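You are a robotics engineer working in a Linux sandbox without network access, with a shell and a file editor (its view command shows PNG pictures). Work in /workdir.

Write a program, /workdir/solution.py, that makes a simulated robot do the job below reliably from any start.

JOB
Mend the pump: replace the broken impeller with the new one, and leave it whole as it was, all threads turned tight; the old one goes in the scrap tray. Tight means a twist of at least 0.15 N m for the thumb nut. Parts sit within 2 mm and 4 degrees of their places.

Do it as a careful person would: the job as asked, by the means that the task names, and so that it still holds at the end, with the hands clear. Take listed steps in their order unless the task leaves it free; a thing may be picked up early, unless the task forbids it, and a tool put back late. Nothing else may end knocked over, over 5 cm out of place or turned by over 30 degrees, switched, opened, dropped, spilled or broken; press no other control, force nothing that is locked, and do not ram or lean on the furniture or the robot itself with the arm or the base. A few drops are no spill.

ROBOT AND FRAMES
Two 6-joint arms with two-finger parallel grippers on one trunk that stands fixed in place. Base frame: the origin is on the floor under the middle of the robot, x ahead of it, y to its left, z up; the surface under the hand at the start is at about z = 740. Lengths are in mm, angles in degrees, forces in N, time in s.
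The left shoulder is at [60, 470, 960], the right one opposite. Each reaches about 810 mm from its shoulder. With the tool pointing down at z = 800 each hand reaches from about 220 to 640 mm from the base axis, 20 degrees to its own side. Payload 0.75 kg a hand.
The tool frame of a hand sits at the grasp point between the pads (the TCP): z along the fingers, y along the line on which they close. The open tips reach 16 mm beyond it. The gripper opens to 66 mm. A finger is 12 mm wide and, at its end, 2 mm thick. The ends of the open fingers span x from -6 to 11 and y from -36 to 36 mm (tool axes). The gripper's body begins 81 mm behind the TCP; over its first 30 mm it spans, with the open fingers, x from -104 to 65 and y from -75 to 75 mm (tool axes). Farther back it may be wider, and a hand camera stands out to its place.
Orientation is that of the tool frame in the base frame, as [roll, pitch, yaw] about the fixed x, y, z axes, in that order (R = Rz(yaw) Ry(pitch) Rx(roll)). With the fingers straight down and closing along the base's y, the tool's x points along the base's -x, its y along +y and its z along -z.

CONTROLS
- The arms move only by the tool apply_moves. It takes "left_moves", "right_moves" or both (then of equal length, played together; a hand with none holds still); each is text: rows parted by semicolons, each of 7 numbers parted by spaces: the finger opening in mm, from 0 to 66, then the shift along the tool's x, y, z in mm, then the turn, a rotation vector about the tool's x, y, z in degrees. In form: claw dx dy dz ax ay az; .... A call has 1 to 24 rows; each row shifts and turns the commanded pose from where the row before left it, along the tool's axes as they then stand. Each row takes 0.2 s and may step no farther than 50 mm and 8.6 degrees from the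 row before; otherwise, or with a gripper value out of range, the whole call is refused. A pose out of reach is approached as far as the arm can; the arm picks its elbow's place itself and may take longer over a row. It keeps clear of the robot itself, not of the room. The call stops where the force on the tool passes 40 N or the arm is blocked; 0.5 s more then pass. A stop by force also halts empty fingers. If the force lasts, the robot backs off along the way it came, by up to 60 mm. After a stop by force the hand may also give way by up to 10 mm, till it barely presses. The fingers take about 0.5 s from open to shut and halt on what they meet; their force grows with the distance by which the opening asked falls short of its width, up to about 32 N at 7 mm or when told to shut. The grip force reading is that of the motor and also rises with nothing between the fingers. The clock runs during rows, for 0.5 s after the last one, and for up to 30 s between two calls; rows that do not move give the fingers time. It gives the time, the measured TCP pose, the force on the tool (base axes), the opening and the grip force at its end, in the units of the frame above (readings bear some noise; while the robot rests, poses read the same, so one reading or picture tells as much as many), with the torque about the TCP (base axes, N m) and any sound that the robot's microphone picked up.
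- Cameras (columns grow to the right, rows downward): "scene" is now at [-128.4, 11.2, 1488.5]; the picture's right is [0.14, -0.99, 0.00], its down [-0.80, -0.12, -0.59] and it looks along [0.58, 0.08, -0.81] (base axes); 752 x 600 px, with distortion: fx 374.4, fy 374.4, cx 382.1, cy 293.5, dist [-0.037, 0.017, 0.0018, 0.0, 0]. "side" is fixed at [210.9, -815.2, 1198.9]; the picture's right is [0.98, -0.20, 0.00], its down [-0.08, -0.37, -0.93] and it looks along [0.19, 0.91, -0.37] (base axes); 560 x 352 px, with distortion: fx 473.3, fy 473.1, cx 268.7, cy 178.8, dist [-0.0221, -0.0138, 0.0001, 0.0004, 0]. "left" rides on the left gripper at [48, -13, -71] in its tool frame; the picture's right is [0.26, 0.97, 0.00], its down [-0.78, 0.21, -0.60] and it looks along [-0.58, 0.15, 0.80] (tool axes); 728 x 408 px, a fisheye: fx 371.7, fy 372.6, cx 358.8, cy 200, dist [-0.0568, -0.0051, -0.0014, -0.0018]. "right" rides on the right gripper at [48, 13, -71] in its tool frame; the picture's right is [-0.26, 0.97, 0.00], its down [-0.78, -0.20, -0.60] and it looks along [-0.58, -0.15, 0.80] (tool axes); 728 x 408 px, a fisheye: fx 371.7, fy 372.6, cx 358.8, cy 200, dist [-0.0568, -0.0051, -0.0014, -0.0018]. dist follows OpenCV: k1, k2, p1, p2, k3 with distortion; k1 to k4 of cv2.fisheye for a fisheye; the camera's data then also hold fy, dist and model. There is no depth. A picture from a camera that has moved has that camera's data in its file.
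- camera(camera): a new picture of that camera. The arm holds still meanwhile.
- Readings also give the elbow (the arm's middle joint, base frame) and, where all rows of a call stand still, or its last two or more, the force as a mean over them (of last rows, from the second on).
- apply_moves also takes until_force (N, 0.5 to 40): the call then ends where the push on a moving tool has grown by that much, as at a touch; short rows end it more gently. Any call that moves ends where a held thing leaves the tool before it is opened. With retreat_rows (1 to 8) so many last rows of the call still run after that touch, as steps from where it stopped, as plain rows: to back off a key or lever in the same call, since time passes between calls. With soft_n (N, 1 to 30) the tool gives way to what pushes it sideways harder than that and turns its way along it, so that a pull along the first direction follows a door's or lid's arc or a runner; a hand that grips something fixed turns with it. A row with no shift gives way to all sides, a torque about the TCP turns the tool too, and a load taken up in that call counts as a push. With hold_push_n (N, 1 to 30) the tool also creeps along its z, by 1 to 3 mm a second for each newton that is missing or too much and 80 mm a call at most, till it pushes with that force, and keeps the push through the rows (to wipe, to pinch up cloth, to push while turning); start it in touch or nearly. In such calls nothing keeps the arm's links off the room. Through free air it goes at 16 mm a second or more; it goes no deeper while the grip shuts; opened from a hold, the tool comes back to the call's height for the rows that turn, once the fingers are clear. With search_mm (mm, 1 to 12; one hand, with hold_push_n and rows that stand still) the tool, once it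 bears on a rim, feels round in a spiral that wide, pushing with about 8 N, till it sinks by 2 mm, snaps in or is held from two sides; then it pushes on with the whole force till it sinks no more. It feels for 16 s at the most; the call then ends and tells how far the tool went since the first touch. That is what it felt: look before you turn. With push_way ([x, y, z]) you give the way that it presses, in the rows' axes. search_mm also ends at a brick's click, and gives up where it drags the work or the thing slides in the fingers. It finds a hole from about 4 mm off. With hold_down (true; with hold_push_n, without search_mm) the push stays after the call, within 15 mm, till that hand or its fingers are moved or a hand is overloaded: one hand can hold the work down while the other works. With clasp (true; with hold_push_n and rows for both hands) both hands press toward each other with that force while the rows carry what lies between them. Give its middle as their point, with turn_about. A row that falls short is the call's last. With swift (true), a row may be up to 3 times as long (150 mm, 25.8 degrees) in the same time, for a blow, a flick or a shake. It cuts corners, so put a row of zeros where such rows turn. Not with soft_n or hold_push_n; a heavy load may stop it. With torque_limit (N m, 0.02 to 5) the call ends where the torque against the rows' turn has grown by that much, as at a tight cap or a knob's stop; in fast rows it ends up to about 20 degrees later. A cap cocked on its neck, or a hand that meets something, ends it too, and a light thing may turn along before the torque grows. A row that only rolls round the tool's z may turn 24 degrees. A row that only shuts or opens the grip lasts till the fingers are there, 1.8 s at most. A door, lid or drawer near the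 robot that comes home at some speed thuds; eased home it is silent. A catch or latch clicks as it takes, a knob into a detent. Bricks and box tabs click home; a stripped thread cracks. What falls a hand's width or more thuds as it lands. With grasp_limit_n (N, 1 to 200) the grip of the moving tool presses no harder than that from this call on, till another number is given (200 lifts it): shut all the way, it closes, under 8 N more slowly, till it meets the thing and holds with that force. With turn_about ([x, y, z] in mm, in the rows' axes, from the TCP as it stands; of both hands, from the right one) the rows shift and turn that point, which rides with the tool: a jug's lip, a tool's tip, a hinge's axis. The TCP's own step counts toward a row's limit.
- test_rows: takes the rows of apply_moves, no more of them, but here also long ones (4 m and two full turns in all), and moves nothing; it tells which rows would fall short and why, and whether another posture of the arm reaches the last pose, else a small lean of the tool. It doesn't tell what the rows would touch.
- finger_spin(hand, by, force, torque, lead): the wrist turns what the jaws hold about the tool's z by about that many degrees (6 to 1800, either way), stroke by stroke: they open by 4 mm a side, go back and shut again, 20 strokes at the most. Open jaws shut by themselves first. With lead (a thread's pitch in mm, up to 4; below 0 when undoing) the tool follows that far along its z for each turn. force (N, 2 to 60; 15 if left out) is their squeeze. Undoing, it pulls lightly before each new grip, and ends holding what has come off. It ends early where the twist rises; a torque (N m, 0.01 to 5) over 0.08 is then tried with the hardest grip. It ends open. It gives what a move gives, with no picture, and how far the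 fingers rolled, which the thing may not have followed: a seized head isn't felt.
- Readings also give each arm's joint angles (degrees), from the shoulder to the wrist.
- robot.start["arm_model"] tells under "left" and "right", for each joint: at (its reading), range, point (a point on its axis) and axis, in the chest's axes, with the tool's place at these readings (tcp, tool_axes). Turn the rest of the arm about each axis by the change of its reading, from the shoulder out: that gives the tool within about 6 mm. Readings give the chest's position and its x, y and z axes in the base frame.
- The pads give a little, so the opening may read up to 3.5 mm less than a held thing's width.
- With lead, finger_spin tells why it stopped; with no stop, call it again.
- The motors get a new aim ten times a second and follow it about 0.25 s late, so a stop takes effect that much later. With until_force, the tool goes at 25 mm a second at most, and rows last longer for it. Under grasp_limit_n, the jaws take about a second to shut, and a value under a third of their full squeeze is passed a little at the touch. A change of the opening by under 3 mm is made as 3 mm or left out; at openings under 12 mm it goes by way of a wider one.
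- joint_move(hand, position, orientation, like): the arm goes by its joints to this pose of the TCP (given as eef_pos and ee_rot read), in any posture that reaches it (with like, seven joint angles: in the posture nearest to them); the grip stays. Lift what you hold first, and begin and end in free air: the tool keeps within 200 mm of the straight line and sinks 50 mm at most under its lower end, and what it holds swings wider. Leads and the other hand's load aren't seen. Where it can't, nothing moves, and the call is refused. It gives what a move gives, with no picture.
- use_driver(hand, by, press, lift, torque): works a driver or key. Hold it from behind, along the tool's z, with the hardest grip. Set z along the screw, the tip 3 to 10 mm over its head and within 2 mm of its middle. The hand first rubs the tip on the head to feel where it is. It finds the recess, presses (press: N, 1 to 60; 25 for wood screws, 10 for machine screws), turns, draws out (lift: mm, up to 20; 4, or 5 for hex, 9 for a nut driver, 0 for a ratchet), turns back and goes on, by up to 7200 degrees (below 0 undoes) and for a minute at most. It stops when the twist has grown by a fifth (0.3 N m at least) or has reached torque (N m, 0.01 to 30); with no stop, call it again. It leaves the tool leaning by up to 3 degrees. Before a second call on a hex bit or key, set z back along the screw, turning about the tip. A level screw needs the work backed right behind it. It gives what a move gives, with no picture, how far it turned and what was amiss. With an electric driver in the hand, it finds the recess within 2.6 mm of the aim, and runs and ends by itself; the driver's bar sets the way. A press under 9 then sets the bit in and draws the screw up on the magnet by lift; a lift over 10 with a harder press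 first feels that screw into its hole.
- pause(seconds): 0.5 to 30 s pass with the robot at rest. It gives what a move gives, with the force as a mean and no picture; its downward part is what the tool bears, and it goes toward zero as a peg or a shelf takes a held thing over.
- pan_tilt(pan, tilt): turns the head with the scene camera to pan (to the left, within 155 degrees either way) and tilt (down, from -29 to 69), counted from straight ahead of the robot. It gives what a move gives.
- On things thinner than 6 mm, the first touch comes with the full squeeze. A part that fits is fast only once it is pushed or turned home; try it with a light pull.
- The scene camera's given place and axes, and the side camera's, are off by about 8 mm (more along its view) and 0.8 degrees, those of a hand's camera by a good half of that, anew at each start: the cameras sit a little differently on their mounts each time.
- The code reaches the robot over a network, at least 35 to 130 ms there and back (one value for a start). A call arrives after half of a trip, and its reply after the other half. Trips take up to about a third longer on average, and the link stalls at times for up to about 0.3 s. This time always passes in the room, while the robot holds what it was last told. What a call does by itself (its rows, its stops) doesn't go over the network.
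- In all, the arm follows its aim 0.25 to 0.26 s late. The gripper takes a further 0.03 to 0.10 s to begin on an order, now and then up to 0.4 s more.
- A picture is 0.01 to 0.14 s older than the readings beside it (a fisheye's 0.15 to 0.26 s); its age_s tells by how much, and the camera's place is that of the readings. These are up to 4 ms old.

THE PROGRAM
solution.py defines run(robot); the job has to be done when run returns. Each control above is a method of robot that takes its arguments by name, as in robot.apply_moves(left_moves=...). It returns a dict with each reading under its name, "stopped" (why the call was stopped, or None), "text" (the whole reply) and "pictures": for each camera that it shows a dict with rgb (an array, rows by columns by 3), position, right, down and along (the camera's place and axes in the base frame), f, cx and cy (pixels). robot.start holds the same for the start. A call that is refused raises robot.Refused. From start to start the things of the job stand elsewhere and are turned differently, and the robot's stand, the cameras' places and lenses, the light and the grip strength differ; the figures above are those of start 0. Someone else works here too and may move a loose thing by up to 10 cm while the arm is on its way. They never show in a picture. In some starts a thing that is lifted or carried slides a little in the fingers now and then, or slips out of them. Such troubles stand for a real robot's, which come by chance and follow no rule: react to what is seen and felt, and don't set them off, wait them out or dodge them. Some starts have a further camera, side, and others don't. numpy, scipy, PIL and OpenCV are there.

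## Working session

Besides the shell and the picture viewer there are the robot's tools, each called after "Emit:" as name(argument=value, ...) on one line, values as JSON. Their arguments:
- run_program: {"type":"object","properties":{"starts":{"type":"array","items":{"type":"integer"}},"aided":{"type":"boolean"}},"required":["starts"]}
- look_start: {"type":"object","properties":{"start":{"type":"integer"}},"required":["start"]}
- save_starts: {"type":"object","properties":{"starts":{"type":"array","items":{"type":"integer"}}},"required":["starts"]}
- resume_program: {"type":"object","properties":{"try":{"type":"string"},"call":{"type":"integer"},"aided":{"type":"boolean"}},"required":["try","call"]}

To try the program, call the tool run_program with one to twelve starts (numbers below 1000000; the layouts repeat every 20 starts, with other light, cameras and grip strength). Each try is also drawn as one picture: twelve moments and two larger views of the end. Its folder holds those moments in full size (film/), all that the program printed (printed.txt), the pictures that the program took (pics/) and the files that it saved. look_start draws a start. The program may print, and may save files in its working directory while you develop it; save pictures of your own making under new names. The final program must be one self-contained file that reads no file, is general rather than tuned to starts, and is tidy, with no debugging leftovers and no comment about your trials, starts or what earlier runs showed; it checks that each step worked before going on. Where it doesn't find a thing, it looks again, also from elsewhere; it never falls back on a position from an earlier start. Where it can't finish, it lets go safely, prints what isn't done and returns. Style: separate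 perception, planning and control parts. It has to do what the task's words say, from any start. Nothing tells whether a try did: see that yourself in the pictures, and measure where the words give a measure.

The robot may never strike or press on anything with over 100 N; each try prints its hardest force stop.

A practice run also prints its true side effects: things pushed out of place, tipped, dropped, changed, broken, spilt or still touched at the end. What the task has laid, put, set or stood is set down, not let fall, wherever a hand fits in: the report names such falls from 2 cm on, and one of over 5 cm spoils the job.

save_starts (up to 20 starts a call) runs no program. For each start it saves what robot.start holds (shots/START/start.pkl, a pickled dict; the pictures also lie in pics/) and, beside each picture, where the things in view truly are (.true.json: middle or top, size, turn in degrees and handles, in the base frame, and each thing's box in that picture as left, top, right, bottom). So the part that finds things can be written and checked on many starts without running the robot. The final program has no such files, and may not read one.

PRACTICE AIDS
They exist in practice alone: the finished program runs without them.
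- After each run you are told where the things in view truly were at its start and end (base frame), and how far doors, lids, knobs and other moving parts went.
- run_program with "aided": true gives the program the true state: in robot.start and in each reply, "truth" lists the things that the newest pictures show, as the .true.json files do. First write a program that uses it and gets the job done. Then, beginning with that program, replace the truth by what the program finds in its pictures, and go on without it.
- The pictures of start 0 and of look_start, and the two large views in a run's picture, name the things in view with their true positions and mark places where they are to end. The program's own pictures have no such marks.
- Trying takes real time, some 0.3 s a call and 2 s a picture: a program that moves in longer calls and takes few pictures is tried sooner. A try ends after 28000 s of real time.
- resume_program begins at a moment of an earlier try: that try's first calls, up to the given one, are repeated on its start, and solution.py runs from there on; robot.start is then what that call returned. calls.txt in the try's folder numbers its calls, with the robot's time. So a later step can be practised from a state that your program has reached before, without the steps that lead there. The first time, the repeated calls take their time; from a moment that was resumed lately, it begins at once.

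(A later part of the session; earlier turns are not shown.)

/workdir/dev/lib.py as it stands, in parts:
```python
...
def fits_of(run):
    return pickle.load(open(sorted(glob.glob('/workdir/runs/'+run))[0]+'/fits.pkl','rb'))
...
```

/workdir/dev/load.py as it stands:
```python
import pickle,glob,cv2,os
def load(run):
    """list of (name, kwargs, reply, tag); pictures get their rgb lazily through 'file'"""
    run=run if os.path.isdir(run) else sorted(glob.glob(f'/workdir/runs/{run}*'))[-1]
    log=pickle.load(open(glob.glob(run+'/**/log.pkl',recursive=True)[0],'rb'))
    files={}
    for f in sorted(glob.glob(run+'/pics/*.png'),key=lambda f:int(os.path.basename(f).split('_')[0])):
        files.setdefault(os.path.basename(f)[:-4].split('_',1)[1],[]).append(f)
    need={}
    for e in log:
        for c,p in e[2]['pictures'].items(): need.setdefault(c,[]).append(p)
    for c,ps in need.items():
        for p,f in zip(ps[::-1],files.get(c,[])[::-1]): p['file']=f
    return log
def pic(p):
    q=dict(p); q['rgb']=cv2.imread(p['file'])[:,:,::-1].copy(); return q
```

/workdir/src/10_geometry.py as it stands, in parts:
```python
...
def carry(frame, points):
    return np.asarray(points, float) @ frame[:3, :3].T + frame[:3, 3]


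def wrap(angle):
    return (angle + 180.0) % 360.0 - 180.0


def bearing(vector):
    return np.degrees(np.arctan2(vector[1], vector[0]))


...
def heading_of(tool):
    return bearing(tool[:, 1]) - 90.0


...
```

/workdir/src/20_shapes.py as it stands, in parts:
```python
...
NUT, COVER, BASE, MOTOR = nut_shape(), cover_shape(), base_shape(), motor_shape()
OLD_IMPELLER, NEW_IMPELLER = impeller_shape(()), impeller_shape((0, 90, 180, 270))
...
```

View /workdir/view/m.jpg

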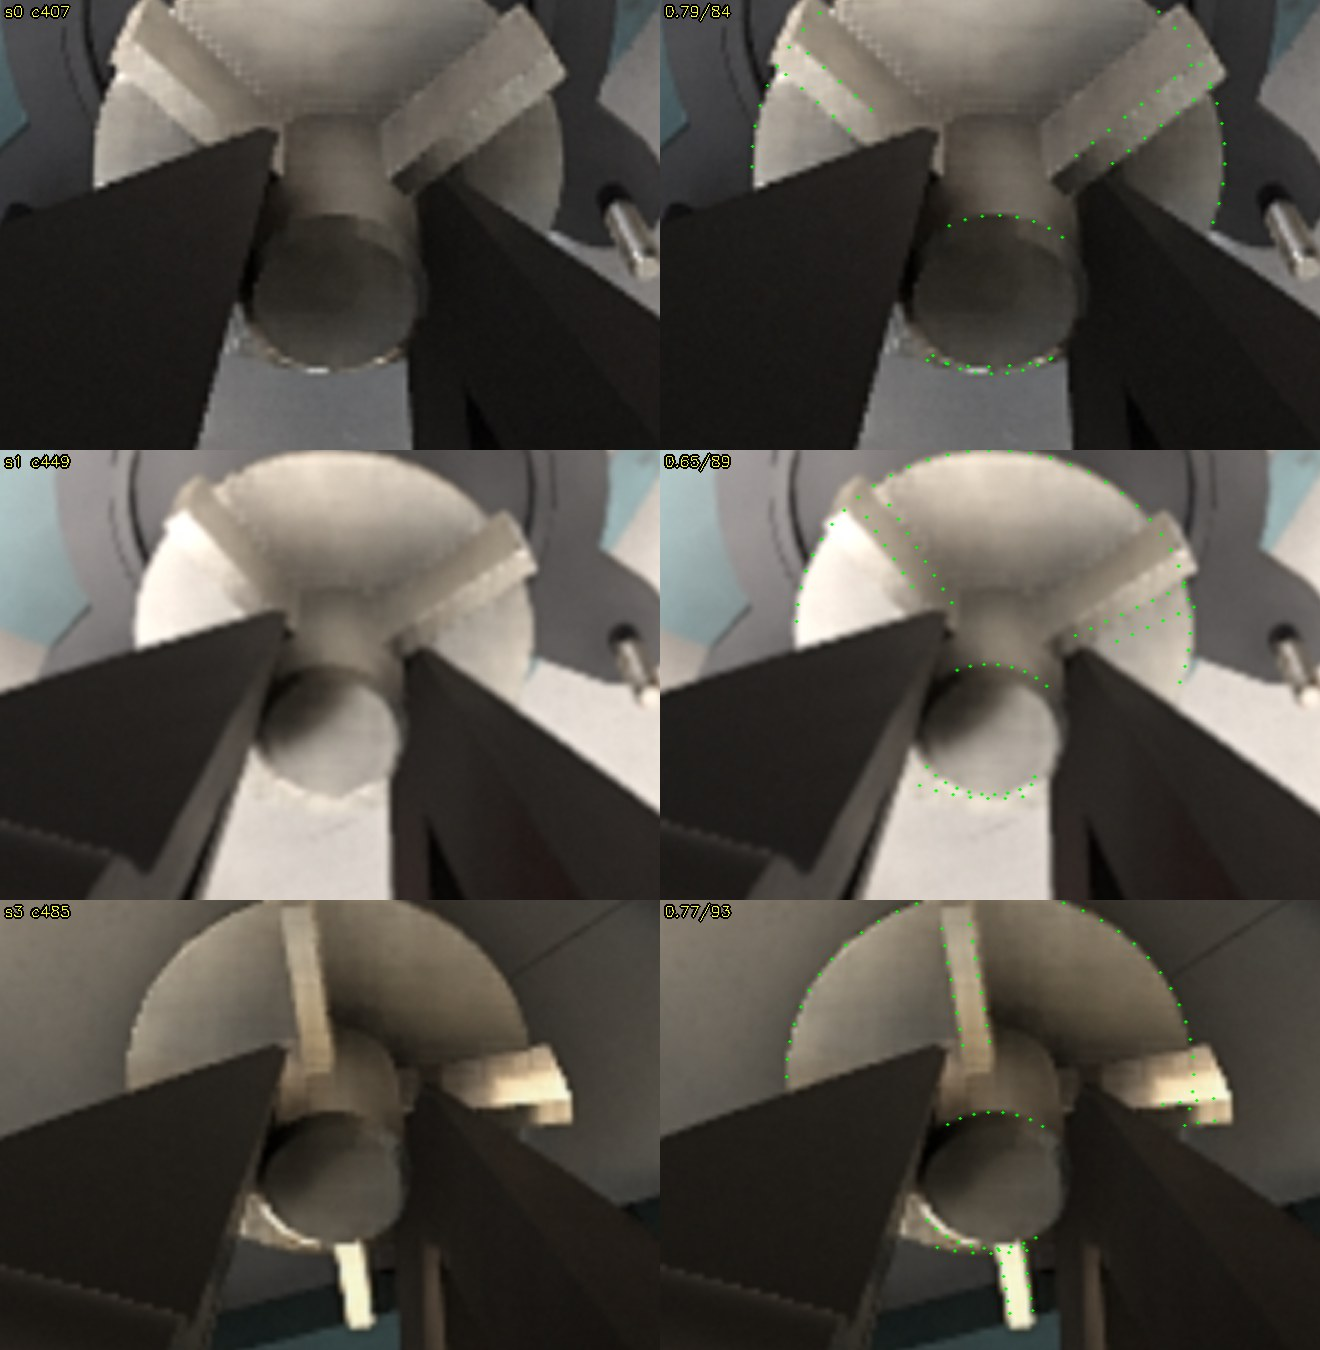

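View /workdir/view/m2.jpg

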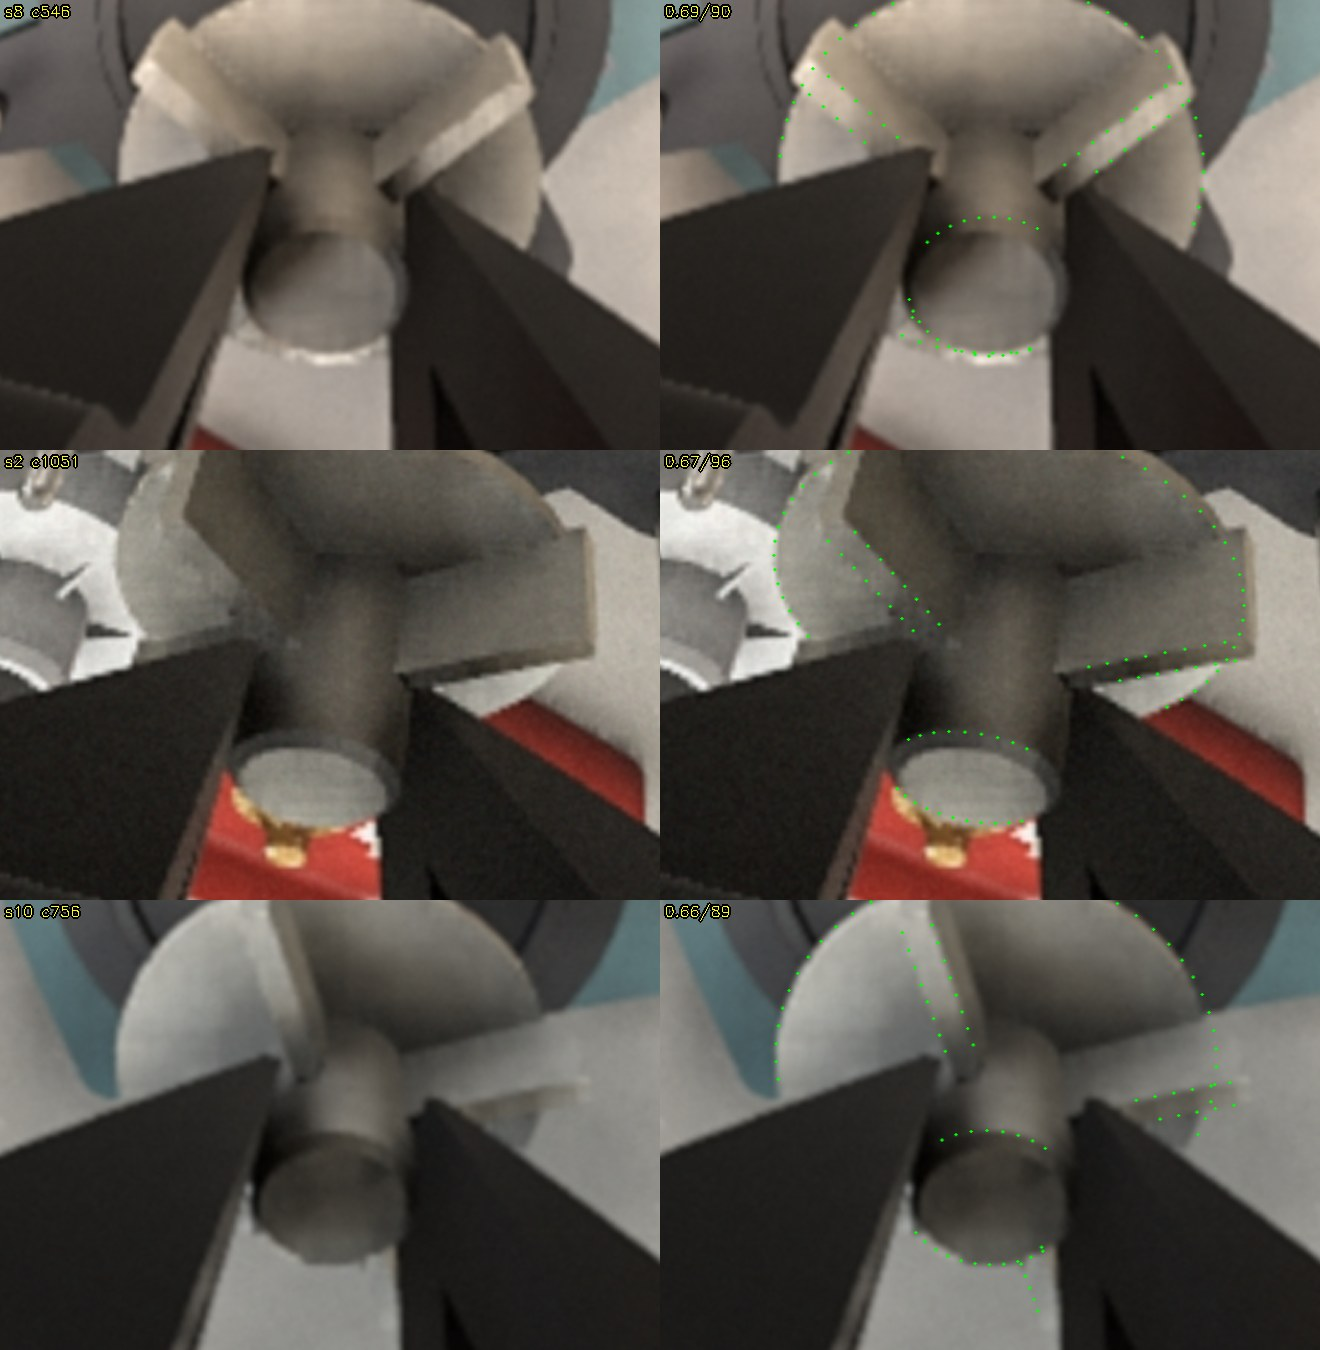

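```bash
cd /workdir; cat > /tmp/h.py <<'E'
import sys; sys.path.insert(0,'/workdir/dev')
from lib import *
np.set_printoptions(precision=1)
names={len(NUT.points):'thumb nut',len(COVER.points):'cover',len(OLD_IMPELLER.points):'broken',len(NEW_IMPELLER.points):'new imp'}
for s in map(int,sys.argv[2:]):
    print('== start',s); log=load('036_start%d'%s); last=None
    for f in fits_of('036_start%d'%s):
        if f['tag']!='held': continue
        n=names[len(f['shape']['points'])]
        if sys.argv[1]!='all' and sys.argv[1] not in n: continue
        side='left' if 'left' in f['pic']['file'] else 'right'; a=f['arms'][side]; T=a['tool']
        c=[t for t in f['truth'] if n in t['name'] and 'centre' in t]
        t=min(c,key=lambda t:norm(np.array(t['centre'])-f['frame'][:3,3])) if c else None
        H=inv(T)@f['frame']
        print(f['call'],'%4.0f'%log[f['call']-1][2]['time'],n,'gap %.1f'%a['gap'],'held',H[:3,3],'ax',np.degrees(H[:2,2]),'yaw %.0f'%wrap(bearing(f['frame'][:,0])-heading_of(T)),'%.2f'%f['share'],
              '| true',carry(inv(T),t['centre']) if t else '', 'yaw %.0f t%s'%((t['yaw']-heading_of(T))%90,t.get('tilt',0)) if t else '','z%.0f'%f['frame'][2,3])
E
python3 /tmp/h.py new 0 1 3 8 | cut -c1-170; python3 - <<'E'
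import pickle
log=pickle.load(open('/workdir/runs/036_start0/log.pkl','rb')); print([t for t in log[415][2]['truth'] if 'new' in t['name']])
E
```

```text
== start 0
403  589 new imp gap 12.9 held [ 0.7  0.2 30.2] ax [-0.5 -0.2] yaw -31 0.70 | true [ 0.4 -0.6 18.2] yaw 59 t0 z792
407  594 new imp gap 12.9 held [ 1.1  0.  29.8] ax [-0.7 -0.1] yaw -31 0.79 | true [ 1.8 -0.8 18. ] yaw 59 t0 z859
415  602 new imp gap 12.9 held [ 1.1 -0.2 29.4] ax [-0.3 -0. ] yaw -32 0.81 | true [ 1.6 -1.  18.6] yaw 59 t1 z827
423  610 new imp gap 12.2 held [ 1.9  0.3 30.3] ax [-0.8 -0.4] yaw -36 0.61 | true [ 1.6 -0.8 20.5] yaw 52 t1 z826
443  632 new imp gap 12.2 held [ 1.4  0.  30.9] ax [-0.4 -0.4] yaw -38 0.70 | true [ 1.7 -0.7 21.1] yaw 52 t1 z827
446  634 new imp gap 12.2 held [ 1.   0.  31.4] ax [-0.3 -0.5] yaw -38 0.79 | true [ 1.6 -1.7 20.9] yaw 51 t1 z820
452  639 new imp gap 12.1 held [ 1.  -0.  31.6] ax [-0.7 -0.3] yaw -39 0.68 | true [ 1.9 -0.8 20.6] yaw 51 t1 z827
== start 1
[{'name': 'new impeller', 'centre': [334.0, 4.0, 838.0], 'size': [46.0, 46.0, 22.0], 'yaw': 0.0, 'tilt': 1, 'foot_top_z': [826.0, 850.0]}]Traceback (most recent call last):
  File "/tmp/h.py", line 15, in <module>
    print(f['call'],'%4.0f'%log[f['call']-1][2]['time'],n,'gap %.1f'%a['gap'],'held',H[:3,3],'ax',np.degrees(H[:2,2]),'yaw %.0f'%wrap(bearing(f['frame'][:,0])-heading_of(T)),'%.2f'%f['share'],
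                            ~~~^^^^^^^^^^^^^
IndexError: list index out of range
```

```bash
cd /workdir; sed -i "s#run=run if os.path.isdir(run) else sorted(glob.glob(f'/workdir/runs/{run}\*'))\[-1\]#run=run if os.path.isdir(run) else sorted(glob.glob(f'/workdir/runs/{run}*'))[0]#" dev/load.py; python3 /tmp/h.py new 1 3 8 | cut -c1-150
```

```text
== start 1
445  637 new imp gap 12.9 held [ 0.8 -0.  31.4] ax [-1.6  0.8] yaw 30 0.53 | true [ 3.5  1.7 17.6] yaw 37 t1 z791
449  644 new imp gap 12.2 held [ 0.8 -0.2 34.5] ax [-2.   0.7] yaw 43 0.65 | true [ 2.1  2.4 21.6] yaw 54 t2 z857
457  652 new imp gap 12.2 held [ 0.8 -0.  34.7] ax [-1.9  0.6] yaw 45 0.61 | true [ 1.9  2.6 21.9] yaw 55 t3 z826
468  665 new imp gap 12.2 held [ 0.7  0.  34.8] ax [-2.   0.6] yaw 45 0.61 | true [ 1.6  1.8 21.6] yaw 54 t3 z827
471  667 new imp gap 12.2 held [ 0.6 -0.  35. ] ax [-1.8  0.7] yaw 45 0.64 | true [ 1.7  2.5 21.6] yaw 54 t3 z818
473  669 new imp gap 12.2 held [ 0.6 -0.1 34.9] ax [-1.8  0.7] yaw 45 0.61 | true [ 1.7  2.5 22.2] yaw 54 t3 z817
476  672 new imp gap 12.2 held [ 0.4 -0.  35.2] ax [-1.8  0.8] yaw 44 0.62 | true [ 2.   2.4 21.7] yaw 54 t3 z810
493  704 new imp gap 12.6 held [ 9.7 -0.  29.9] ax [-22.3   0.7] yaw 48 0.60 | true [ 5.   2.2 21.4] yaw 45 t19 z876
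498  710 new imp gap 12.2 held [12.  -0.5 31.3] ax [-22.5   0.6] yaw 45 0.62 | true [ 5.7  2.3 24.9] yaw 46 t2 z827
509  722 new imp gap 12.2 held [12.  -0.5 31.3] ax [-22.5   0.4] yaw 45 0.70 | true [ 7.5  2.1 24.5] yaw 47 t2 z827
== start 3
480  665 new imp gap 13.0 held [ 0.7 -0.3 30.5] ax [-1.4  0.6] yaw 30 0.67 | true [-1.5  3.2 19.3] yaw 31 t1 z791
485  672 new imp gap 12.5 held [ 0.5 -0.  31.5] ax [-0.6  0.1] yaw 23 0.77 | true [-2.   0.5 22. ] yaw 24 t2 z768
514  705 new imp gap 13.0 held [ 0.6 -0.1 30.7] ax [-1.7  0.1] yaw -121 0.58 | true [ 0.  -3.3 19. ] yaw 59 t0 z781
518  710 new imp gap 12.5 held [ 0.7 -0.  32.9] ax [-4.8 -0.2] yaw -122 0.48 | true [-1.4 -2.7 21.3] yaw 43 t1 z857
523  715 new imp gap 12.5 held [ 2.8  0.4 32.4] ax [-8.9 -0. ] yaw -121 0.47 | true [-2.  -3.2 21.1] yaw 42 t4 z827
531  723 new imp gap 12.5 held [ 3.3 -0.  33. ] ax [-11.   -0.1] yaw -128 0.50 | true [-1.6 -2.7 21.6] yaw 41 t9 z826
542  735 new imp gap 12.2 held [ 3.7 -0.1 32.7] ax [-11.1  -0.2] yaw -127 0.54 | true [-1.  -3.7 21.7] yaw 43 t10 z826
556  750 new imp gap 12.2 held [ 3.5  0.1 32.8] ax [-11.   -0.2] yaw -127 0.47 | true [-1.  -2.7 22.6] yaw 43 t11 z827
559  752 new imp gap 12.2 held [ 5.1 -0.3 31. ] ax [-10.8  -0.1] yaw -137 0.53 | true [-0.3 -3.4 21.4] yaw 44 t7 z826
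565  759 new imp gap 12.2 held [ 5.3 -0.4 30.6] ax [-10.8  -0.3] yaw -137 0.58 | true [-0.8 -3.1 21.9] yaw 44 t6 z827
568  761 new imp gap 12.2 held [ 6.7 -0.2 29.4] ax [-13.5  -0.3] yaw -137 0.58 | true [ 0.2 -2.9 21.7] yaw 45 t1 z826
574  767 new imp gap 12.2 held [ 6.9 -0.2 29.3] ax [-13.7  -0.3] yaw -137 0.60 | true [ 0.5 -2.6 22. ] yaw 44 t3 z826
588  782 new imp gap 12.2 held [ 7.  -0.1 29.3] ax [-14.4  -0.4] yaw -137 0.64 | true [ 0.7 -3.1 22.5] yaw 44 t3 z827
605  799 new imp gap 12.2 held [ 7.  -0.1 29.4] ax [-14.6  -0.4] yaw -137 0.63 | true [ 0.4 -2.7 22.3] yaw 44 t3 z827
610  804 new imp gap 12.2 held [ 7.1 -0.1 29.4] ax [-14.8  -0.5] yaw -137 0.62 | true [ 1.  -2.7 21.9] yaw 44 t4 z827
613  806 new imp gap 12.5 held [ 7.9 -0.  29. ] ax [-16.   -0.3] yaw -136 0.55 | true [ 1.1 -2.6 21.8] yaw 44 t0 z826
622  816 new imp gap 12.5 held [ 8.2  0.1 28.8] ax [-17.6  -0.6] yaw -137 0.56 | true [ 1.1 -3.7 22.5] yaw 44 t0 z827
625  818 new imp gap 12.5 held [ 8.5 -0.  29. ] ax [-19.3  -0.7] yaw -137 0.61 | true [ 1.9 -3.  21.8] yaw 43 t1 z826
631  824 new imp gap 12.5 held [ 8.6  0.  29.1] ax [-19.8  -1. ] yaw -137 0.53 | true [ 1.5 -3.1 22.1] yaw 44 t2 z827
634  826 new imp gap 12.5 held [ 8.5  0.  29.1] ax [-19.6  -1.3] yaw -137 0.60 | true [ 1.5 -2.8 22.5] yaw 44 t3 z826
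646  839 new imp gap 12.5 held [ 8.3  0.  29.3] ax [-19.6  -1.5] yaw -137 0.59 | true [ 1.4 -2.6 22.8] yaw 44 t2 z827
660  854 new imp gap 12.5 held [ 8.2  0.  29.3] ax [-19.3  -1.7] yaw -137 0.57 | true [ 1.2 -2.3 22.1] yaw 43 t3 z828
663  856 new imp gap 12.5 held [ 8.3  0.  29.4] ax [-19.5  -1.9] yaw -137 0.61 | true [ 1.3 -3.  22.4] yaw 43 t3 z826
669  862 new imp gap 12.5 held [ 8.2  0.  29.6] ax [-19.7  -1.9] yaw -137 0.61 | true [ 1.2 -2.6 22.2] yaw 44 t3 z827
674  867 new imp gap 12.5 held [ 8.1  0.  29.6] ax [-19.5  -2.1] yaw -137 0.60 | true [ 1.1 -2.9 22.3] yaw 43 t3 z828
682  876 new imp gap 12.5 held [ 8.1  0.1 29.8] ax [-19.5  -2.2] yaw -137 0.64 | true [ 1.3 -3.3 22.1] yaw 44 t3 z827
685  878 new imp gap 12.5 held [ 8.2  0.  29.7] ax [-20.1  -2.3] yaw -137 0.57 | true [ 1.8 -2.4 22. ] yaw 43 t2 z825
700  894 new imp gap 12.5 held [ 8.1 -0.  29.7] ax [-19.6  -2.3] yaw -137 0.65 | true [ 1.2 -3.2 22.1] yaw 44 t3 z827
711  905 new imp gap 12.5 held [ 7.8 -0.  30. ] ax [-19.5  -2.5] yaw -137 0.61 | true [ 1.9 -2.7 22. ] yaw 43 t3 z827
716  910 new imp gap 12.5 held [ 7.6 -0.  30.5] ax [-19.5  -2.8] yaw -137 0.68 | true [ 1.5 -3.  22. ] yaw 43 t3 z826
== start 8
542  814 new imp gap 13.0 held [ 2.1  0.3 31. ] ax [-3.   1.4] yaw -31 0.60 | true [-1.8 -1.1 19.2] yaw 57 t2 z792
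546  820 new imp gap 13.0 held [ 2.4  0.2 30.7] ax [-3.4  1.1] yaw -32 0.69 | true [ 1.7 -0.8 18.1] yaw 58 t3 z860
554  829 new imp gap 13.0 held [ 2.1  0.1 29.7] ax [-1.6  0.7] yaw -32 0.74 | true [ 0.8 -0.3 18.9] yaw 57 t3 z828
568  846 new imp gap 13.0 held [ 2.1  0.1 29.6] ax [-1.4  0.5] yaw -32 0.76 | true [ 1.9 -0.5 19. ] yaw 58 t1 z827
571  848 new imp gap 13.0 held [ 2.   0.1 29.7] ax [-1.2  0.4] yaw -32 0.76 | true [ 1.9 -0.7 19.2] yaw 58 t1 z819
573  849 new imp gap 13.0 held [ 2.   0.  29.6] ax [-1.2  0.5] yaw -32 0.75 | true [ 1.8 -0.7 19.7] yaw 58 t1 z818
576  852 new imp gap 13.0 held [ 2.   0.  29.7] ax [-1.4  0.4] yaw -32 0.80 | true [ 1.9 -0.7 19.8] yaw 58 t1 z813
593  883 new imp gap 13.0 held [ 5.1  0.4 28.3] ax [-6.5  0.1] yaw -34 0.51 | true [ 3.   0.  19.5] yaw 60 t10 z878
598  888 new imp gap 13.0 held [ 6.  -0.2 26.4] ax [-9.4  0.5] yaw -32 0.66 | true [ 1.4 -0.4 19.7] yaw 60 t8 z830
612  904 new imp gap 13.0 held [ 6.5 -0.9 26.8] ax [-11.1   1.1] yaw -32 0.70 | true [ 1.2 -0.6 20.3] yaw 60 t4 z828
632  928 new imp gap 13.0 held [ 6.6 -1.  26.9] ax [-11.8   1.3] yaw -32 0.67 | true [ 1.9 -0.6 20.5] yaw 59 t3 z828
646  944 new imp gap 12.2 held [ 7.6 -0.3 29.8] ax [-16.1   0.8] yaw -36 0.68 | true [ 1.7 -1.2 21.1] yaw 54 t2 z825
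649  947 new imp gap 12.4 held [ 9.   0.1 28.9] ax [-19.9   0.6] yaw -37 0.53 | true [ 3.4 -1.9 22. ] yaw 53 t3 z826
655  954 new imp gap 12.2 held [ 9.5 -0.2 28.6] ax [-20.3   0.6] yaw -38 0.60 | true [ 2.3 -0.8 22.2] yaw 52 t2 z827
658  956 new imp gap 12.2 held [ 9.6 -0.2 28.4] ax [-20.7   0.2] yaw -38 0.69 | true [ 2.8 -1.5 22.1] yaw 52 t2 z827
664  963 new imp gap 12.2 held [ 9.6 -0.3 28.5] ax [-20.6   0.1] yaw -38 0.62 | true [ 2.9 -1.3 21.7] yaw 51 t2 z827
669  968 new imp gap 12.2 held [ 9.6 -0.3 28.7] ax [-20.5   0.1] yaw -39 0.62 | true [ 3.4 -1.6 21.6] yaw 51 t2 z827
672  971 new imp gap 12.2 held [ 9.6 -0.2 28.5] ax [-20.6  -0.2] yaw -38 0.63 | true [ 3.5 -1.6 22. ] yaw 51 t2 z827
678  977 new imp gap 12.2 held [ 9.6 -0.1 28.5] ax [-20.4  -0.4] yaw -39 0.64 | true [ 3.4 -1.3 22.2] yaw 51 t2 z828
689  990 new imp gap 12.2 held [ 9.5 -0.1 28.6] ax [-20.   -0.5] yaw -39 0.64 | true [ 3.1 -1.1 21.6] yaw 51 t2 z827
697  998 new imp gap 12.2 held [ 9.4 -0.2 28.7] ax [-20.   -0.5] yaw -39 0.64 | true [ 3.1 -1.1 21.9] yaw 50 t2 z827
702 1003 new imp gap 12.2 held [ 9.3 -0.4 29. ] ax [-20.1  -0.2] yaw -40 0.69 | true [ 2.6 -1.3 21.6] yaw 50 t2 z827
705 1006 new imp gap 12.4 held [10.1 -0.4 28.6] ax [-22.3  -0.1] yaw -41 0.60 | true [ 3.7 -1.6 21.4] yaw 49 t1 z826
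711 1013 new imp gap 12.4 held [10.3 -0.1 28.3] ax [-22.2  -0.5] yaw -40 0.69 | true [ 3.1 -1.4 22.3] yaw 49 t2 z828
719 1022 new imp gap 12.4 held [10.1 -0.  28.3] ax [-21.8  -0.7] yaw -40 0.67 | true [ 3.1 -1.4 22. ] yaw 49 t2 z828
727 1030 new imp gap 12.4 held [10.1 -0.  28.3] ax [-21.8  -0.8] yaw -40 0.64 | true [ 3.  -1.3 21.4] yaw 49 t2 z828
735 1039 new imp gap 12.4 held [10.  -0.1 28.4] ax [-21.5  -0.8] yaw -40 0.64 | true [ 3.8 -1.5 21.6] yaw 49 t2 z827
738 1042 new imp gap 12.4 held [10.3  0.  28.1] ax [-22.1  -1. ] yaw -40 0.66 | true [ 3.5 -1.6 22.2] yaw 49 t2 z827
744 1048 new imp gap 12.4 held [10.3 -0.  28.1] ax [-22.2  -1. ] yaw -41 0.70 | true [ 2.8 -1.3 22.1] yaw 48 t2 z828
749 1054 new imp gap 12.4 held [10.3  0.  28.1] ax [-22.   -1.2] yaw -41 0.67 | true [ 3.2 -1.4 22. ] yaw 49 t2 z828
752 1056 new imp gap 12.4 held [10.4 -0.  28.1] ax [-22.3  -1.2] yaw -41 0.69 | true [ 3.6 -1.5 22.1] yaw 48 t2 z827
758 1063 new imp gap 12.4 held [10.3  0.  28.2] ax [-22.1  -1.3] yaw -41 0.64 | true [ 3.4 -1.6 22.4] yaw 48 t2 z828
761 1066 new imp gap 12.4 held [10.2  0.  28.2] ax [-22.   -1.3] yaw -41 0.62 | true [ 3.1 -1.3 22.3] yaw 48 t2 z827
```

```bash
cd /workdir; python3 /tmp/h.py all 0 1 3 8 6 2 10 | grep -v "new imp" | awk '{$1=$1};1' | cut -c1-120 | awk '/==/{print;next} {k=$3; n[k]++; if($3!=p || c<3){print}; if($3!=p)c=0; c++; p=$3}' | head -90
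```

```text
== start 0
144 212 thumb nut gap 22.5 held [ 0.8 0.1 39.5] ax [0.2 0.2] yaw -40 0.74 | true [ 1.4 0.4 19.3] yaw 43 t0 z857
149 218 thumb nut gap 22.5 held [ 0.6 0.1 40.5] ax [-1.3 0.4] yaw -40 0.86 | true [-0.6 -0.1 20.1] yaw 44 t0 z775
218 338 thumb nut gap 22.5 held [ 0.9 0.1 41.3] ax [0.1 0.4] yaw -15 0.72 | true [ 2.3 -1.1 21.3] yaw 3 t1 z859
324 503 cover gap 33.3 held [-0. 0.2 54.4] ax [ 0.4 -0.4] yaw -135 0.85 | true [-5.8 -9.3 26.7] yaw 45 t1 z849
329 508 cover gap 33.3 held [-0. 0.2 54.4] ax [ 0.4 -0.4] yaw -135 0.87 | true [-7.2 -8.7 27.7] yaw 46 t0 z769
357 540 broken gap 12.9 held [ 1.6 0.1 29.7] ax [-0.1 -0.1] yaw -135 0.75 | true [ 1.6 1.7 19. ] yaw 46 t0 z853
360 544 broken gap 12.9 held [ 1.1 -0.2 30.4] ax [0. 0.] yaw -135 0.75 | true [ 0.3 0.8 19.2] yaw 46 t0 z875
364 548 broken gap 12.9 held [ 1.2 -0.2 30.5] ax [ 0.1 -0.2] yaw -135 0.78 | true [ 1.7 0.8 19.9] yaw 46 t0 z774
== start 1
159 222 thumb nut gap 22.6 held [-0.2 -0.4 41.3] ax [ 0.8 -0.1] yaw -46 0.63 | true [ 0. 4.3 22. ] yaw 59 t1 z859
164 228 thumb nut gap 22.6 held [-0.2 -0.3 41.6] ax [ 1.6 -0.1] yaw -46 0.68 | true [ 2.5 4.9 22.4] yaw 59 t1 z770
227 346 thumb nut gap 22.6 held [ 0.5 0.1 40.9] ax [ 0.3 -0.1] yaw -10 0.80 | true [ 2.4 2. 20.5] yaw 21 t0 z860
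362 543 cover gap 33.3 held [-0.8 -0.2 53.9] ax [0.8 0.1] yaw -135 0.88 | true [-10. -10.9 26.4] yaw 47 t1 z849
367 549 cover gap 33.3 held [-0.8 -0.2 53.9] ax [0.8 0.1] yaw -135 0.92 | true [-12.7 -8.5 27.3] yaw 46 t1 z768
398 585 broken gap 12.9 held [ 1.6 -0.2 30.5] ax [0.3 0. ] yaw -135 0.81 | true [-1.3 0.2 18.6] yaw 49 t0 z851
401 589 broken gap 12.9 held [ 1.2 -0.3 31. ] ax [0.5 0.2] yaw -135 0.75 | true [-7.1 -1.9 17.1] yaw 49 t1 z876
405 594 broken gap 12.9 held [ 1.6 -0.1 32.4] ax [-1.1 -0.1] yaw -135 0.79 | true [-5.7 -1. 20. ] yaw 49 t1 z774
== start 3
151 217 thumb nut gap 22.4 held [ 1. -0.2 41.2] ax [-1.1 0.1] yaw -139 0.77 | true [-3.3 -2.2 21.9] yaw 38 t0 z860
156 223 thumb nut gap 22.4 held [-0.1 -0.5 41.8] ax [0.2 0.4] yaw -139 0.74 | true [-1.7 -3.6 22.3] yaw 38 t1 z769
288 408 thumb nut gap 22.6 held [-0.3 -0.2 41.2] ax [ 0.7 -0.4] yaw -167 0.65 | true [-2.4 -3.4 22.7] yaw 46 t1 z860
403 579 cover gap 33.3 held [ 0.2 0.1 55.3] ax [ 0.1 -0.2] yaw -164 0.71 | true [ -2.9 -15.1 28. ] yaw 16 t0 z850
408 585 cover gap 33.3 held [ 0. -0.1 55.3] ax [ 0.3 -0.1] yaw -164 0.88 | true [ -3.7 -14.4 27.6] yaw 16 t0 z768
436 615 broken gap 12.7 held [ 0.8 0.3 29.7] ax [ 0.2 -0.2] yaw -164 0.75 | true [-2.4 -1.8 18.8] yaw 16 t0 z855
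439 619 broken gap 12.7 held [ 0.8 0.2 29.9] ax [-0.3 -0.2] yaw -164 0.77 | true [-3.9 -1.9 17.2] yaw 16 t1 z879
443 623 broken gap 12.7 held [ 0.3 -0.1 30.4] ax [-0.1 0.1] yaw -164 0.72 | true [-3.7 -1.1 18.6] yaw 17 t1 z774
== start 8
122 187 thumb nut gap 22.3 held [-1.7 -0.2 39.2] ax [-0.4 0.1] yaw -142 0.76 | true [-2.7 -2.1 20.5] yaw 73 t1 z859
127 194 thumb nut gap 22.3 held [-1.6 -0.3 39.3] ax [-0.6 0.2] yaw -142 0.74 | true [-4.8 -2.1 19.9] yaw 73 t1 z771
352 548 thumb nut gap 22.5 held [-1. -0.2 41.4] ax [ 1. -0.1] yaw -162 0.78 | true [-0.6 -1.3 22.1] yaw 25 t0 z858
463 724 cover gap 33.3 held [ 2.2 0. 55.8] ax [-3.1 0.1] yaw -38 0.89 | true [-8. 7.9 28.9] yaw 52 t0 z857
467 730 cover gap 33.3 held [ 2.3 -0. 55.8] ax [-3.2 0.1] yaw -38 0.89 | true [-10. 8.2 30.1] yaw 52 t0 z775
495 762 broken gap 12.8 held [ 0.6 -0. 30.2] ax [ 0.1 -0.1] yaw -158 0.75 | true [-0.2 1.2 19. ] yaw 22 t0 z854
498 766 broken gap 12.8 held [ 0.7 0. 30.4] ax [ 1.4 -0.4] yaw -158 0.80 | true [-1.4 0.1 17.5] yaw 22 t1 z876
502 770 broken gap 12.8 held [ 0.2 -0.2 31.1] ax [ 0.6 -0.5] yaw -158 0.87 | true [-1.1 -0.3 18.1] yaw 21 t1 z774
== start 6
96 154 thumb nut gap 22.3 held [ 1.1 -0. 39.9] ax [-0.6 0.4] yaw -44 0.85 | true [ 3.3 -1.9 20.3] yaw 76 t0 z859
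101 160 thumb nut gap 22.3 held [ 1.2 -0.2 39.4] ax [-0.5 0.6] yaw -44 0.78 | true [ 3.1 -1. 20.6] yaw 76 t1 z769
196 304 thumb nut gap 22.3 held [ 2.8 0.3 40.9] ax [-2.6 0.9] yaw -19 0.56 | true [ 3.6 -2.8 22.4] yaw 12 t1 z863
327 496 cover gap 33.3 held [ 1.1 -0.1 56.9] ax [0.3 0.2] yaw -18 0.86 | true [-2.7 7.6 28.9] yaw 71 t0 z852
331 501 cover gap 33.3 held [ 1. -0.1 56.9] ax [0.3 0.2] yaw -19 0.84 | true [-2.3 9.6 29. ] yaw 71 t0 z777
363 538 broken gap 13.0 held [ 7.4 0.3 28.5] ax [-13.6 -1. ] yaw -131 0.64 | true [ 5.5 4.6 17.1] yaw 49 t1 z850
367 542 broken gap 12.8 held [ 6.6 0.4 29. ] ax [-12.4 -1.4] yaw -130 0.74 | true [ 4.8 4.8 16.3] yaw 50 t13 z875
371 547 broken gap 12.8 held [ 6.5 0.5 29. ] ax [-12.2 -1.6] yaw -131 0.75 | true [ 4.8 3.7 17.4] yaw 50 t0 z774
== start 2
700 814 thumb nut gap 22.8 held [ 7.2 -1.3 38.5] ax [-15.5 0.2] yaw -116 0.56 | true [12.3 -4.5 18.1] yaw 24 t4 z858
705 821 thumb nut gap 22.8 held [ 7.2 -1.4 39. ] ax [-15.8 0.3] yaw -116 0.59 | true [ 8.7 -3.1 19.1] yaw 25 t3 z771
852 1024 thumb nut gap 22.3 held [ 2.1 -0.3 40.5] ax [-2.9 -0.5] yaw -113 0.57 | true [10.6 -2.8 21. ] yaw 61 t0 z857
966 1196 cover gap 33.6 held [ 1.5 0.1 55.3] ax [-1.6 -0.3] yaw -119 0.92 | true [ 2.1 -10.2 28.1] yaw 61 t1 z847
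971 1201 cover gap 33.6 held [ 1.5 0.1 55.3] ax [-1.6 -0.2] yaw -119 0.89 | true [ 1.8 -11.5 28.3] yaw 62 t0 z768
999 1233 broken gap 13.0 held [ 5.6 0.2 30.2] ax [-15.9 0.1] yaw -119 0.56 | true [11.7 -0.5 15.8] yaw 61 t0 z853
1002 1237 broken gap 13.0 held [ 5.4 -0. 30.3] ax [-15.8 0.4] yaw -119 0.57 | true [14. -5.4 18.2] yaw 61 t4 z863
1006 1242 broken gap 13.0 held [ 4.7 -0.1 30.1] ax [-15.1 0.1] yaw -119 0.80 | true [13.9 -5.3 17.8] yaw 61 t1 z773
1245 1503 cover gap 33.6 held [ 1.7 -0.2 54.6] ax [-1.9 0.1] yaw -120 0.88 | true [ 2.7 -10.6 28.3] yaw 60 t0 z785
1249 1508 cover gap 33.6 held [ 1.7 -0.2 54.6] ax [-1.9 0.1] yaw -120 0.92 | true [ 3.3 -8.9 28.1] yaw 60 t0 z865
1254 1512 cover gap 33.6 held [ 1.7 -0.2 54.6] ax [-1.9 0.1] yaw -120 0.92 | true [ 1.7 -8.5 27.2] yaw 60 t1 z830
1290 1548 thumb nut gap 22.6 held [ 8. -0.1 40.4] ax [-13.2 0.2] yaw -116 0.71 | true [14. -2. 20.6] yaw 25 t0 z786
1295 1554 thumb nut gap 22.6 held [ 8. -0.2 40.4] ax [-13.1 0.5] yaw -116 0.71 | true [14.5 -1.3 20.2] yaw 25 t1 z864
1303 1562 thumb nut gap 22.6 held [ 8.2 -0.3 40.4] ax [-14.3 0.5] yaw -116 0.62 | true [14.2 -0.7 19.8] yaw 25 t1 z831
== start 10
672 901 cover gap 33.7 held [ 5.8 -0.1 53.6] ax [-7.4 0.3] yaw -60 0.90 | true [-14.7 4.7 28.8] yaw 30 t1 z849
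677 907 cover gap 33.7 held [ 7.3 0. 54.4] ax [-9.3 0.1] yaw -57 0.89 | true [-18.5 4.6 30. ] yaw 33 t2 z774
705 941 broken gap 12.5 held [ 6.7 0.3 31.4] ax [-14.5 -0.3] yaw -160 0.68 | true [ 3.3 -5.8 20.6] yaw 19 t3 z849
709 946 broken gap 12.5 held [ 6. -0. 32.] ax [-12.9 0.1] yaw -160 0.65 | true [-0.2 -4.5 19.6] yaw 19 t12 z876
713 951 broken gap 12.5 held [ 5.5 0.2 32.2] ax [-11.5 -0. ] yaw -160 0.68 | true [-1.3 -5.2 21.7] yaw 16 t2 z775
871 1128 cover gap 33.7 held [ 4. -0.3 55. ] ax [-7.1 0.5] yaw -60 0.91 | true [-20.5 2.8 30.5] yaw 30 t1 z791
875 1133 cover gap 33.7 held [ 4. -0.2 55.1] ax [-7.1 0.4] yaw -60 0.87 | true [-17.2 4.9 30.7] yaw 30 t1 z864
904 1167 cover gap 33.7 held [ 2.9 -0.2 55.2] ax [-5.8 0.4] yaw -60 0.91 | true [-17.5 4.2 30.6] yaw 30 t1 z833
965 1236 thumb nut gap 22.4 held [ 9.9 -0.3 38.1] ax [-18. 0.2] yaw -55 0.66 | true [-6.1 0.4 24.2] yaw 14 t0 z791
970 1243 thumb nut gap 22.4 held [ 9.8 -0.3 38.2] ax [-17.9 0.2] yaw -55 0.66 | true [-1.9 -0.2 23.3] yaw 15 t1 z865
978 1252 thumb nut gap 22.4 held [ 9.8 -0.2 38.5] ax [-18. 0.2] yaw -55 0.60 | true [-3.1 0.2 24. ] yaw 15 t1 z830
```

```bash
cd /workdir; for s in 0 1 2 3 6 8 10; do echo "== $s: $(grep -E "=====|END|\*\*\*\*\*" runs/036_start$s/dev.txt | awk '{printf "%s:%s%s ", $2, substr($3,1,3), ($3=="recover")?"!":"-"substr($5,1,3)}' | cut -c1-420)"; done; cut -c1-190 runs/036_start11/dev.txt | sed -n '1,32p'
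```

```text
== 0: 50:rem-thu 227:rem-thu 353:rem-thu 474:rem-cov 516:scr- 562:mou-new 655:rec! 661:mou-new 772:rec! 780:mou-new 861:rec! 870:mou-new 960:rec! 968:mou-new 1061:rec! 1074:END-mot 
== 1: 52:rem-thu 237:rem-thu 361:rem-thu 518:rem-cov 556:scr- 609:mou-new 695:rec! 701:mou-new 735:rec! 741:mou-new 833:rec! 840:mou-new 949:rec! 957:mou-new 1058:rec! 1070:END-mot 
== 2: 48:rem-thu 746:rec! 752:rem-thu 828:rem-thu 1039:rem-thu 1167:rem-cov 1208:scr- 1257:mou-new 1342:rec! 1346:mou-new 1480:mou-cov 1523:mou-thu 1920:mou-thu 2140:mou-thu 2329:END-mot 
== 3: 51:rem-thu 231:rem-thu 423:rem-thu 551:rem-cov 592:scr- 638:mou-new 940:rec! 946:mou-new 1038:rec! 1046:mou-new 1133:rec! 1141:mou-new 1242:rec! 1250:mou-new 1362:rec! 1373:END-mot 
== 6: 50:rem-thu 167:rem-thu 319:rem-thu 468:rem-cov 508:scr- 560:mou-new 707:rec! 712:mou-new 853:rec! 858:mou-new 995:rec! 1002:mou-new 1394:rec! 1399:mou-new 1413:rec! 1437:END-mot 
== 8: 53:rem-thu 203:rem-thu 564:rem-thu 691:rem-cov 738:scr- 786:mou-new 874:rec! 880:mou-new 1070:rec! 1076:mou-new 1199:rec! 1208:mou-new 1314:rec! 1322:mou-new 1430:rec! 1442:END-mot 
== 10: 52:rem-thu 61:rec! 74:rem-thu 514:rem-thu 662:rem-thu 874:rem-cov 914:scr- 965:mou-new 1099:mou-cov 1207:mou-thu 1639:mou-thu 1862:mou-thu 2108:END-mot 
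   6    7  survey> pump (542.4 -130.1 740.0 y-40.8 t0.0) board (440.3 91.7 740.0 y-90.3 t0.0) true [450, 90, 749] y-90 t0 tray (541.9 -345.3 740.0 y-113.0 t0.0) true [543, -339, 755] y-114 t
   6    7  calibrate left
   9   12   find_fingers> 0.97/120 [-4.7 -2.1 12.5  0.2 -0.1  0.1]
  13   18   see_pump> 0.75/494 d [11.5  6.   5.1  3.4 -1.9 -2.9] (555.0 -133.0 745.1 y-43.7 t3.9) true [550, -130, 784] y-41 t0
  17   22   see_pump> 0.71/479 d [ 4.3 -3.3  2.9 -0.4 -0.3 -0.5] (542.1 -138.7 742.9 y-41.9 t0.5) true [550, -130, 784] y-41 t0
  21   28   see_pump> 0.70/378 d [-1.4  2.3 -2.1  0.4  0.3  0.1] (542.8 -135.1 737.9 y-42.2 t0.5) true [550, -130, 784] y-41 t0
  21   28  calibrate> [ 0.5 -0.6  0.7 -3.5  0.  -0.5] (541.7 -137.3 740.0 y-42.4 t0.0)
  21   28  calibrate right
  26   34   find_fingers> 1.00/120 [-0.2  2.7  1.4 -0.1 -0.3  0.3]
  30   39   see_pump> 0.80/546 d [12.2 12.5  0.9  0.2 -1.8  0.4] (559.1 -136.3 740.9 y-42.0 t1.8) true [550, -130, 784] y-41 t0
  34   44   see_pump> 0.75/488 d [-0.9  0.7  0.3 -0.3 -0.1 -0.1] (548.8 -130.2 740.3 y-41.8 t0.3) true [550, -130, 784] y-41 t0
  38   48   see_pump> 0.71/466 d [ 0.3 -1.3 -0.4 -0.2  0.1  0.3] (549.6 -131.5 739.6 y-41.3 t0.2) true [550, -130, 784] y-41 t0
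  38   48  calibrate> [-0.4 -1.   1.6  1.7 -1.1 -0.8] (550.4 -130.3 740.0 y-41.4 t0.0)
  42   53  align_head> [ 8.1 -0.2  0. ]
  42   53  remove ===== thumb nut
  44   55   survey> pump (550.4 -130.3 740.0 y-41.4 t0.0) board (448.3 91.4 740.0 y-90.2 t0.0) true [450, 90, 749] y-90 t0 tray (550.0 -345.5 740.0 y-113.0 t0.0) true [543, -339, 755] y-114 
  48   62   see_pump> 0.32/119 d [22.9 19.9 -0.6  0.1 -0.4 -6.5] (580.7 -130.6 739.4 y-47.9 t0.4) true [550, -130, 784] y-41 t0
  48   62  recover ***** the pump is not where it was
  50   69   grip> p [ 328.5  404.5 1016.8] F [-1.  -0.3  0.2] tw -0.05 gap 65.9
  52   72   grip> p [585.3 -87.6 901.5] F [-6.1 -4.7  0.1] tw -0.00 gap 42.9
  53   74   find_pump
  57   79    forget_pump>
  57   79  remove ===== thumb nut
  59   81   survey> pump (549.6 -130.0 740.0 y-40.7 t0.0) board (448.3 91.4 740.0 y-90.2 t0.0) true [450, 90, 749] y-90 t0 tray (549.9 -345.5 740.0 y-113.0 t0.0) true [543, -339, 755] y-114 
  63   88   see_pump> 0.32/108 d [23.5 16.6 -0.6  0.4 -0.2 -5. ] (578.2 -132.7 739.4 y-45.7 t0.5) true [550, -130, 784] y-41 t0
  63   88  recover ***** the pump is not where it was
  65   96   grip> p [ 328.6  404.5 1016.7] F [ 0.5 -0.1  0.1] tw -0.04 gap 65.9
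  67   99   grip> p [583.7 -88.1 900.1] F [-8.2 -4.4 -0.8] tw -0.01 gap 42.9
  68  101   find_pump
  72  106    forget_pump>
  72  106  remove ===== thumb nut
  74  108   survey> pump (549.6 -130.0 740.0 y-40.7 t0.0) board (448.5 91.5 740.0 y-90.3 t0.0) true [450, 90, 749] y-90 t0 tray (549.8 -345.5 740.0 y-113.0 t0.0) true [543, -339, 755] y-114 
```

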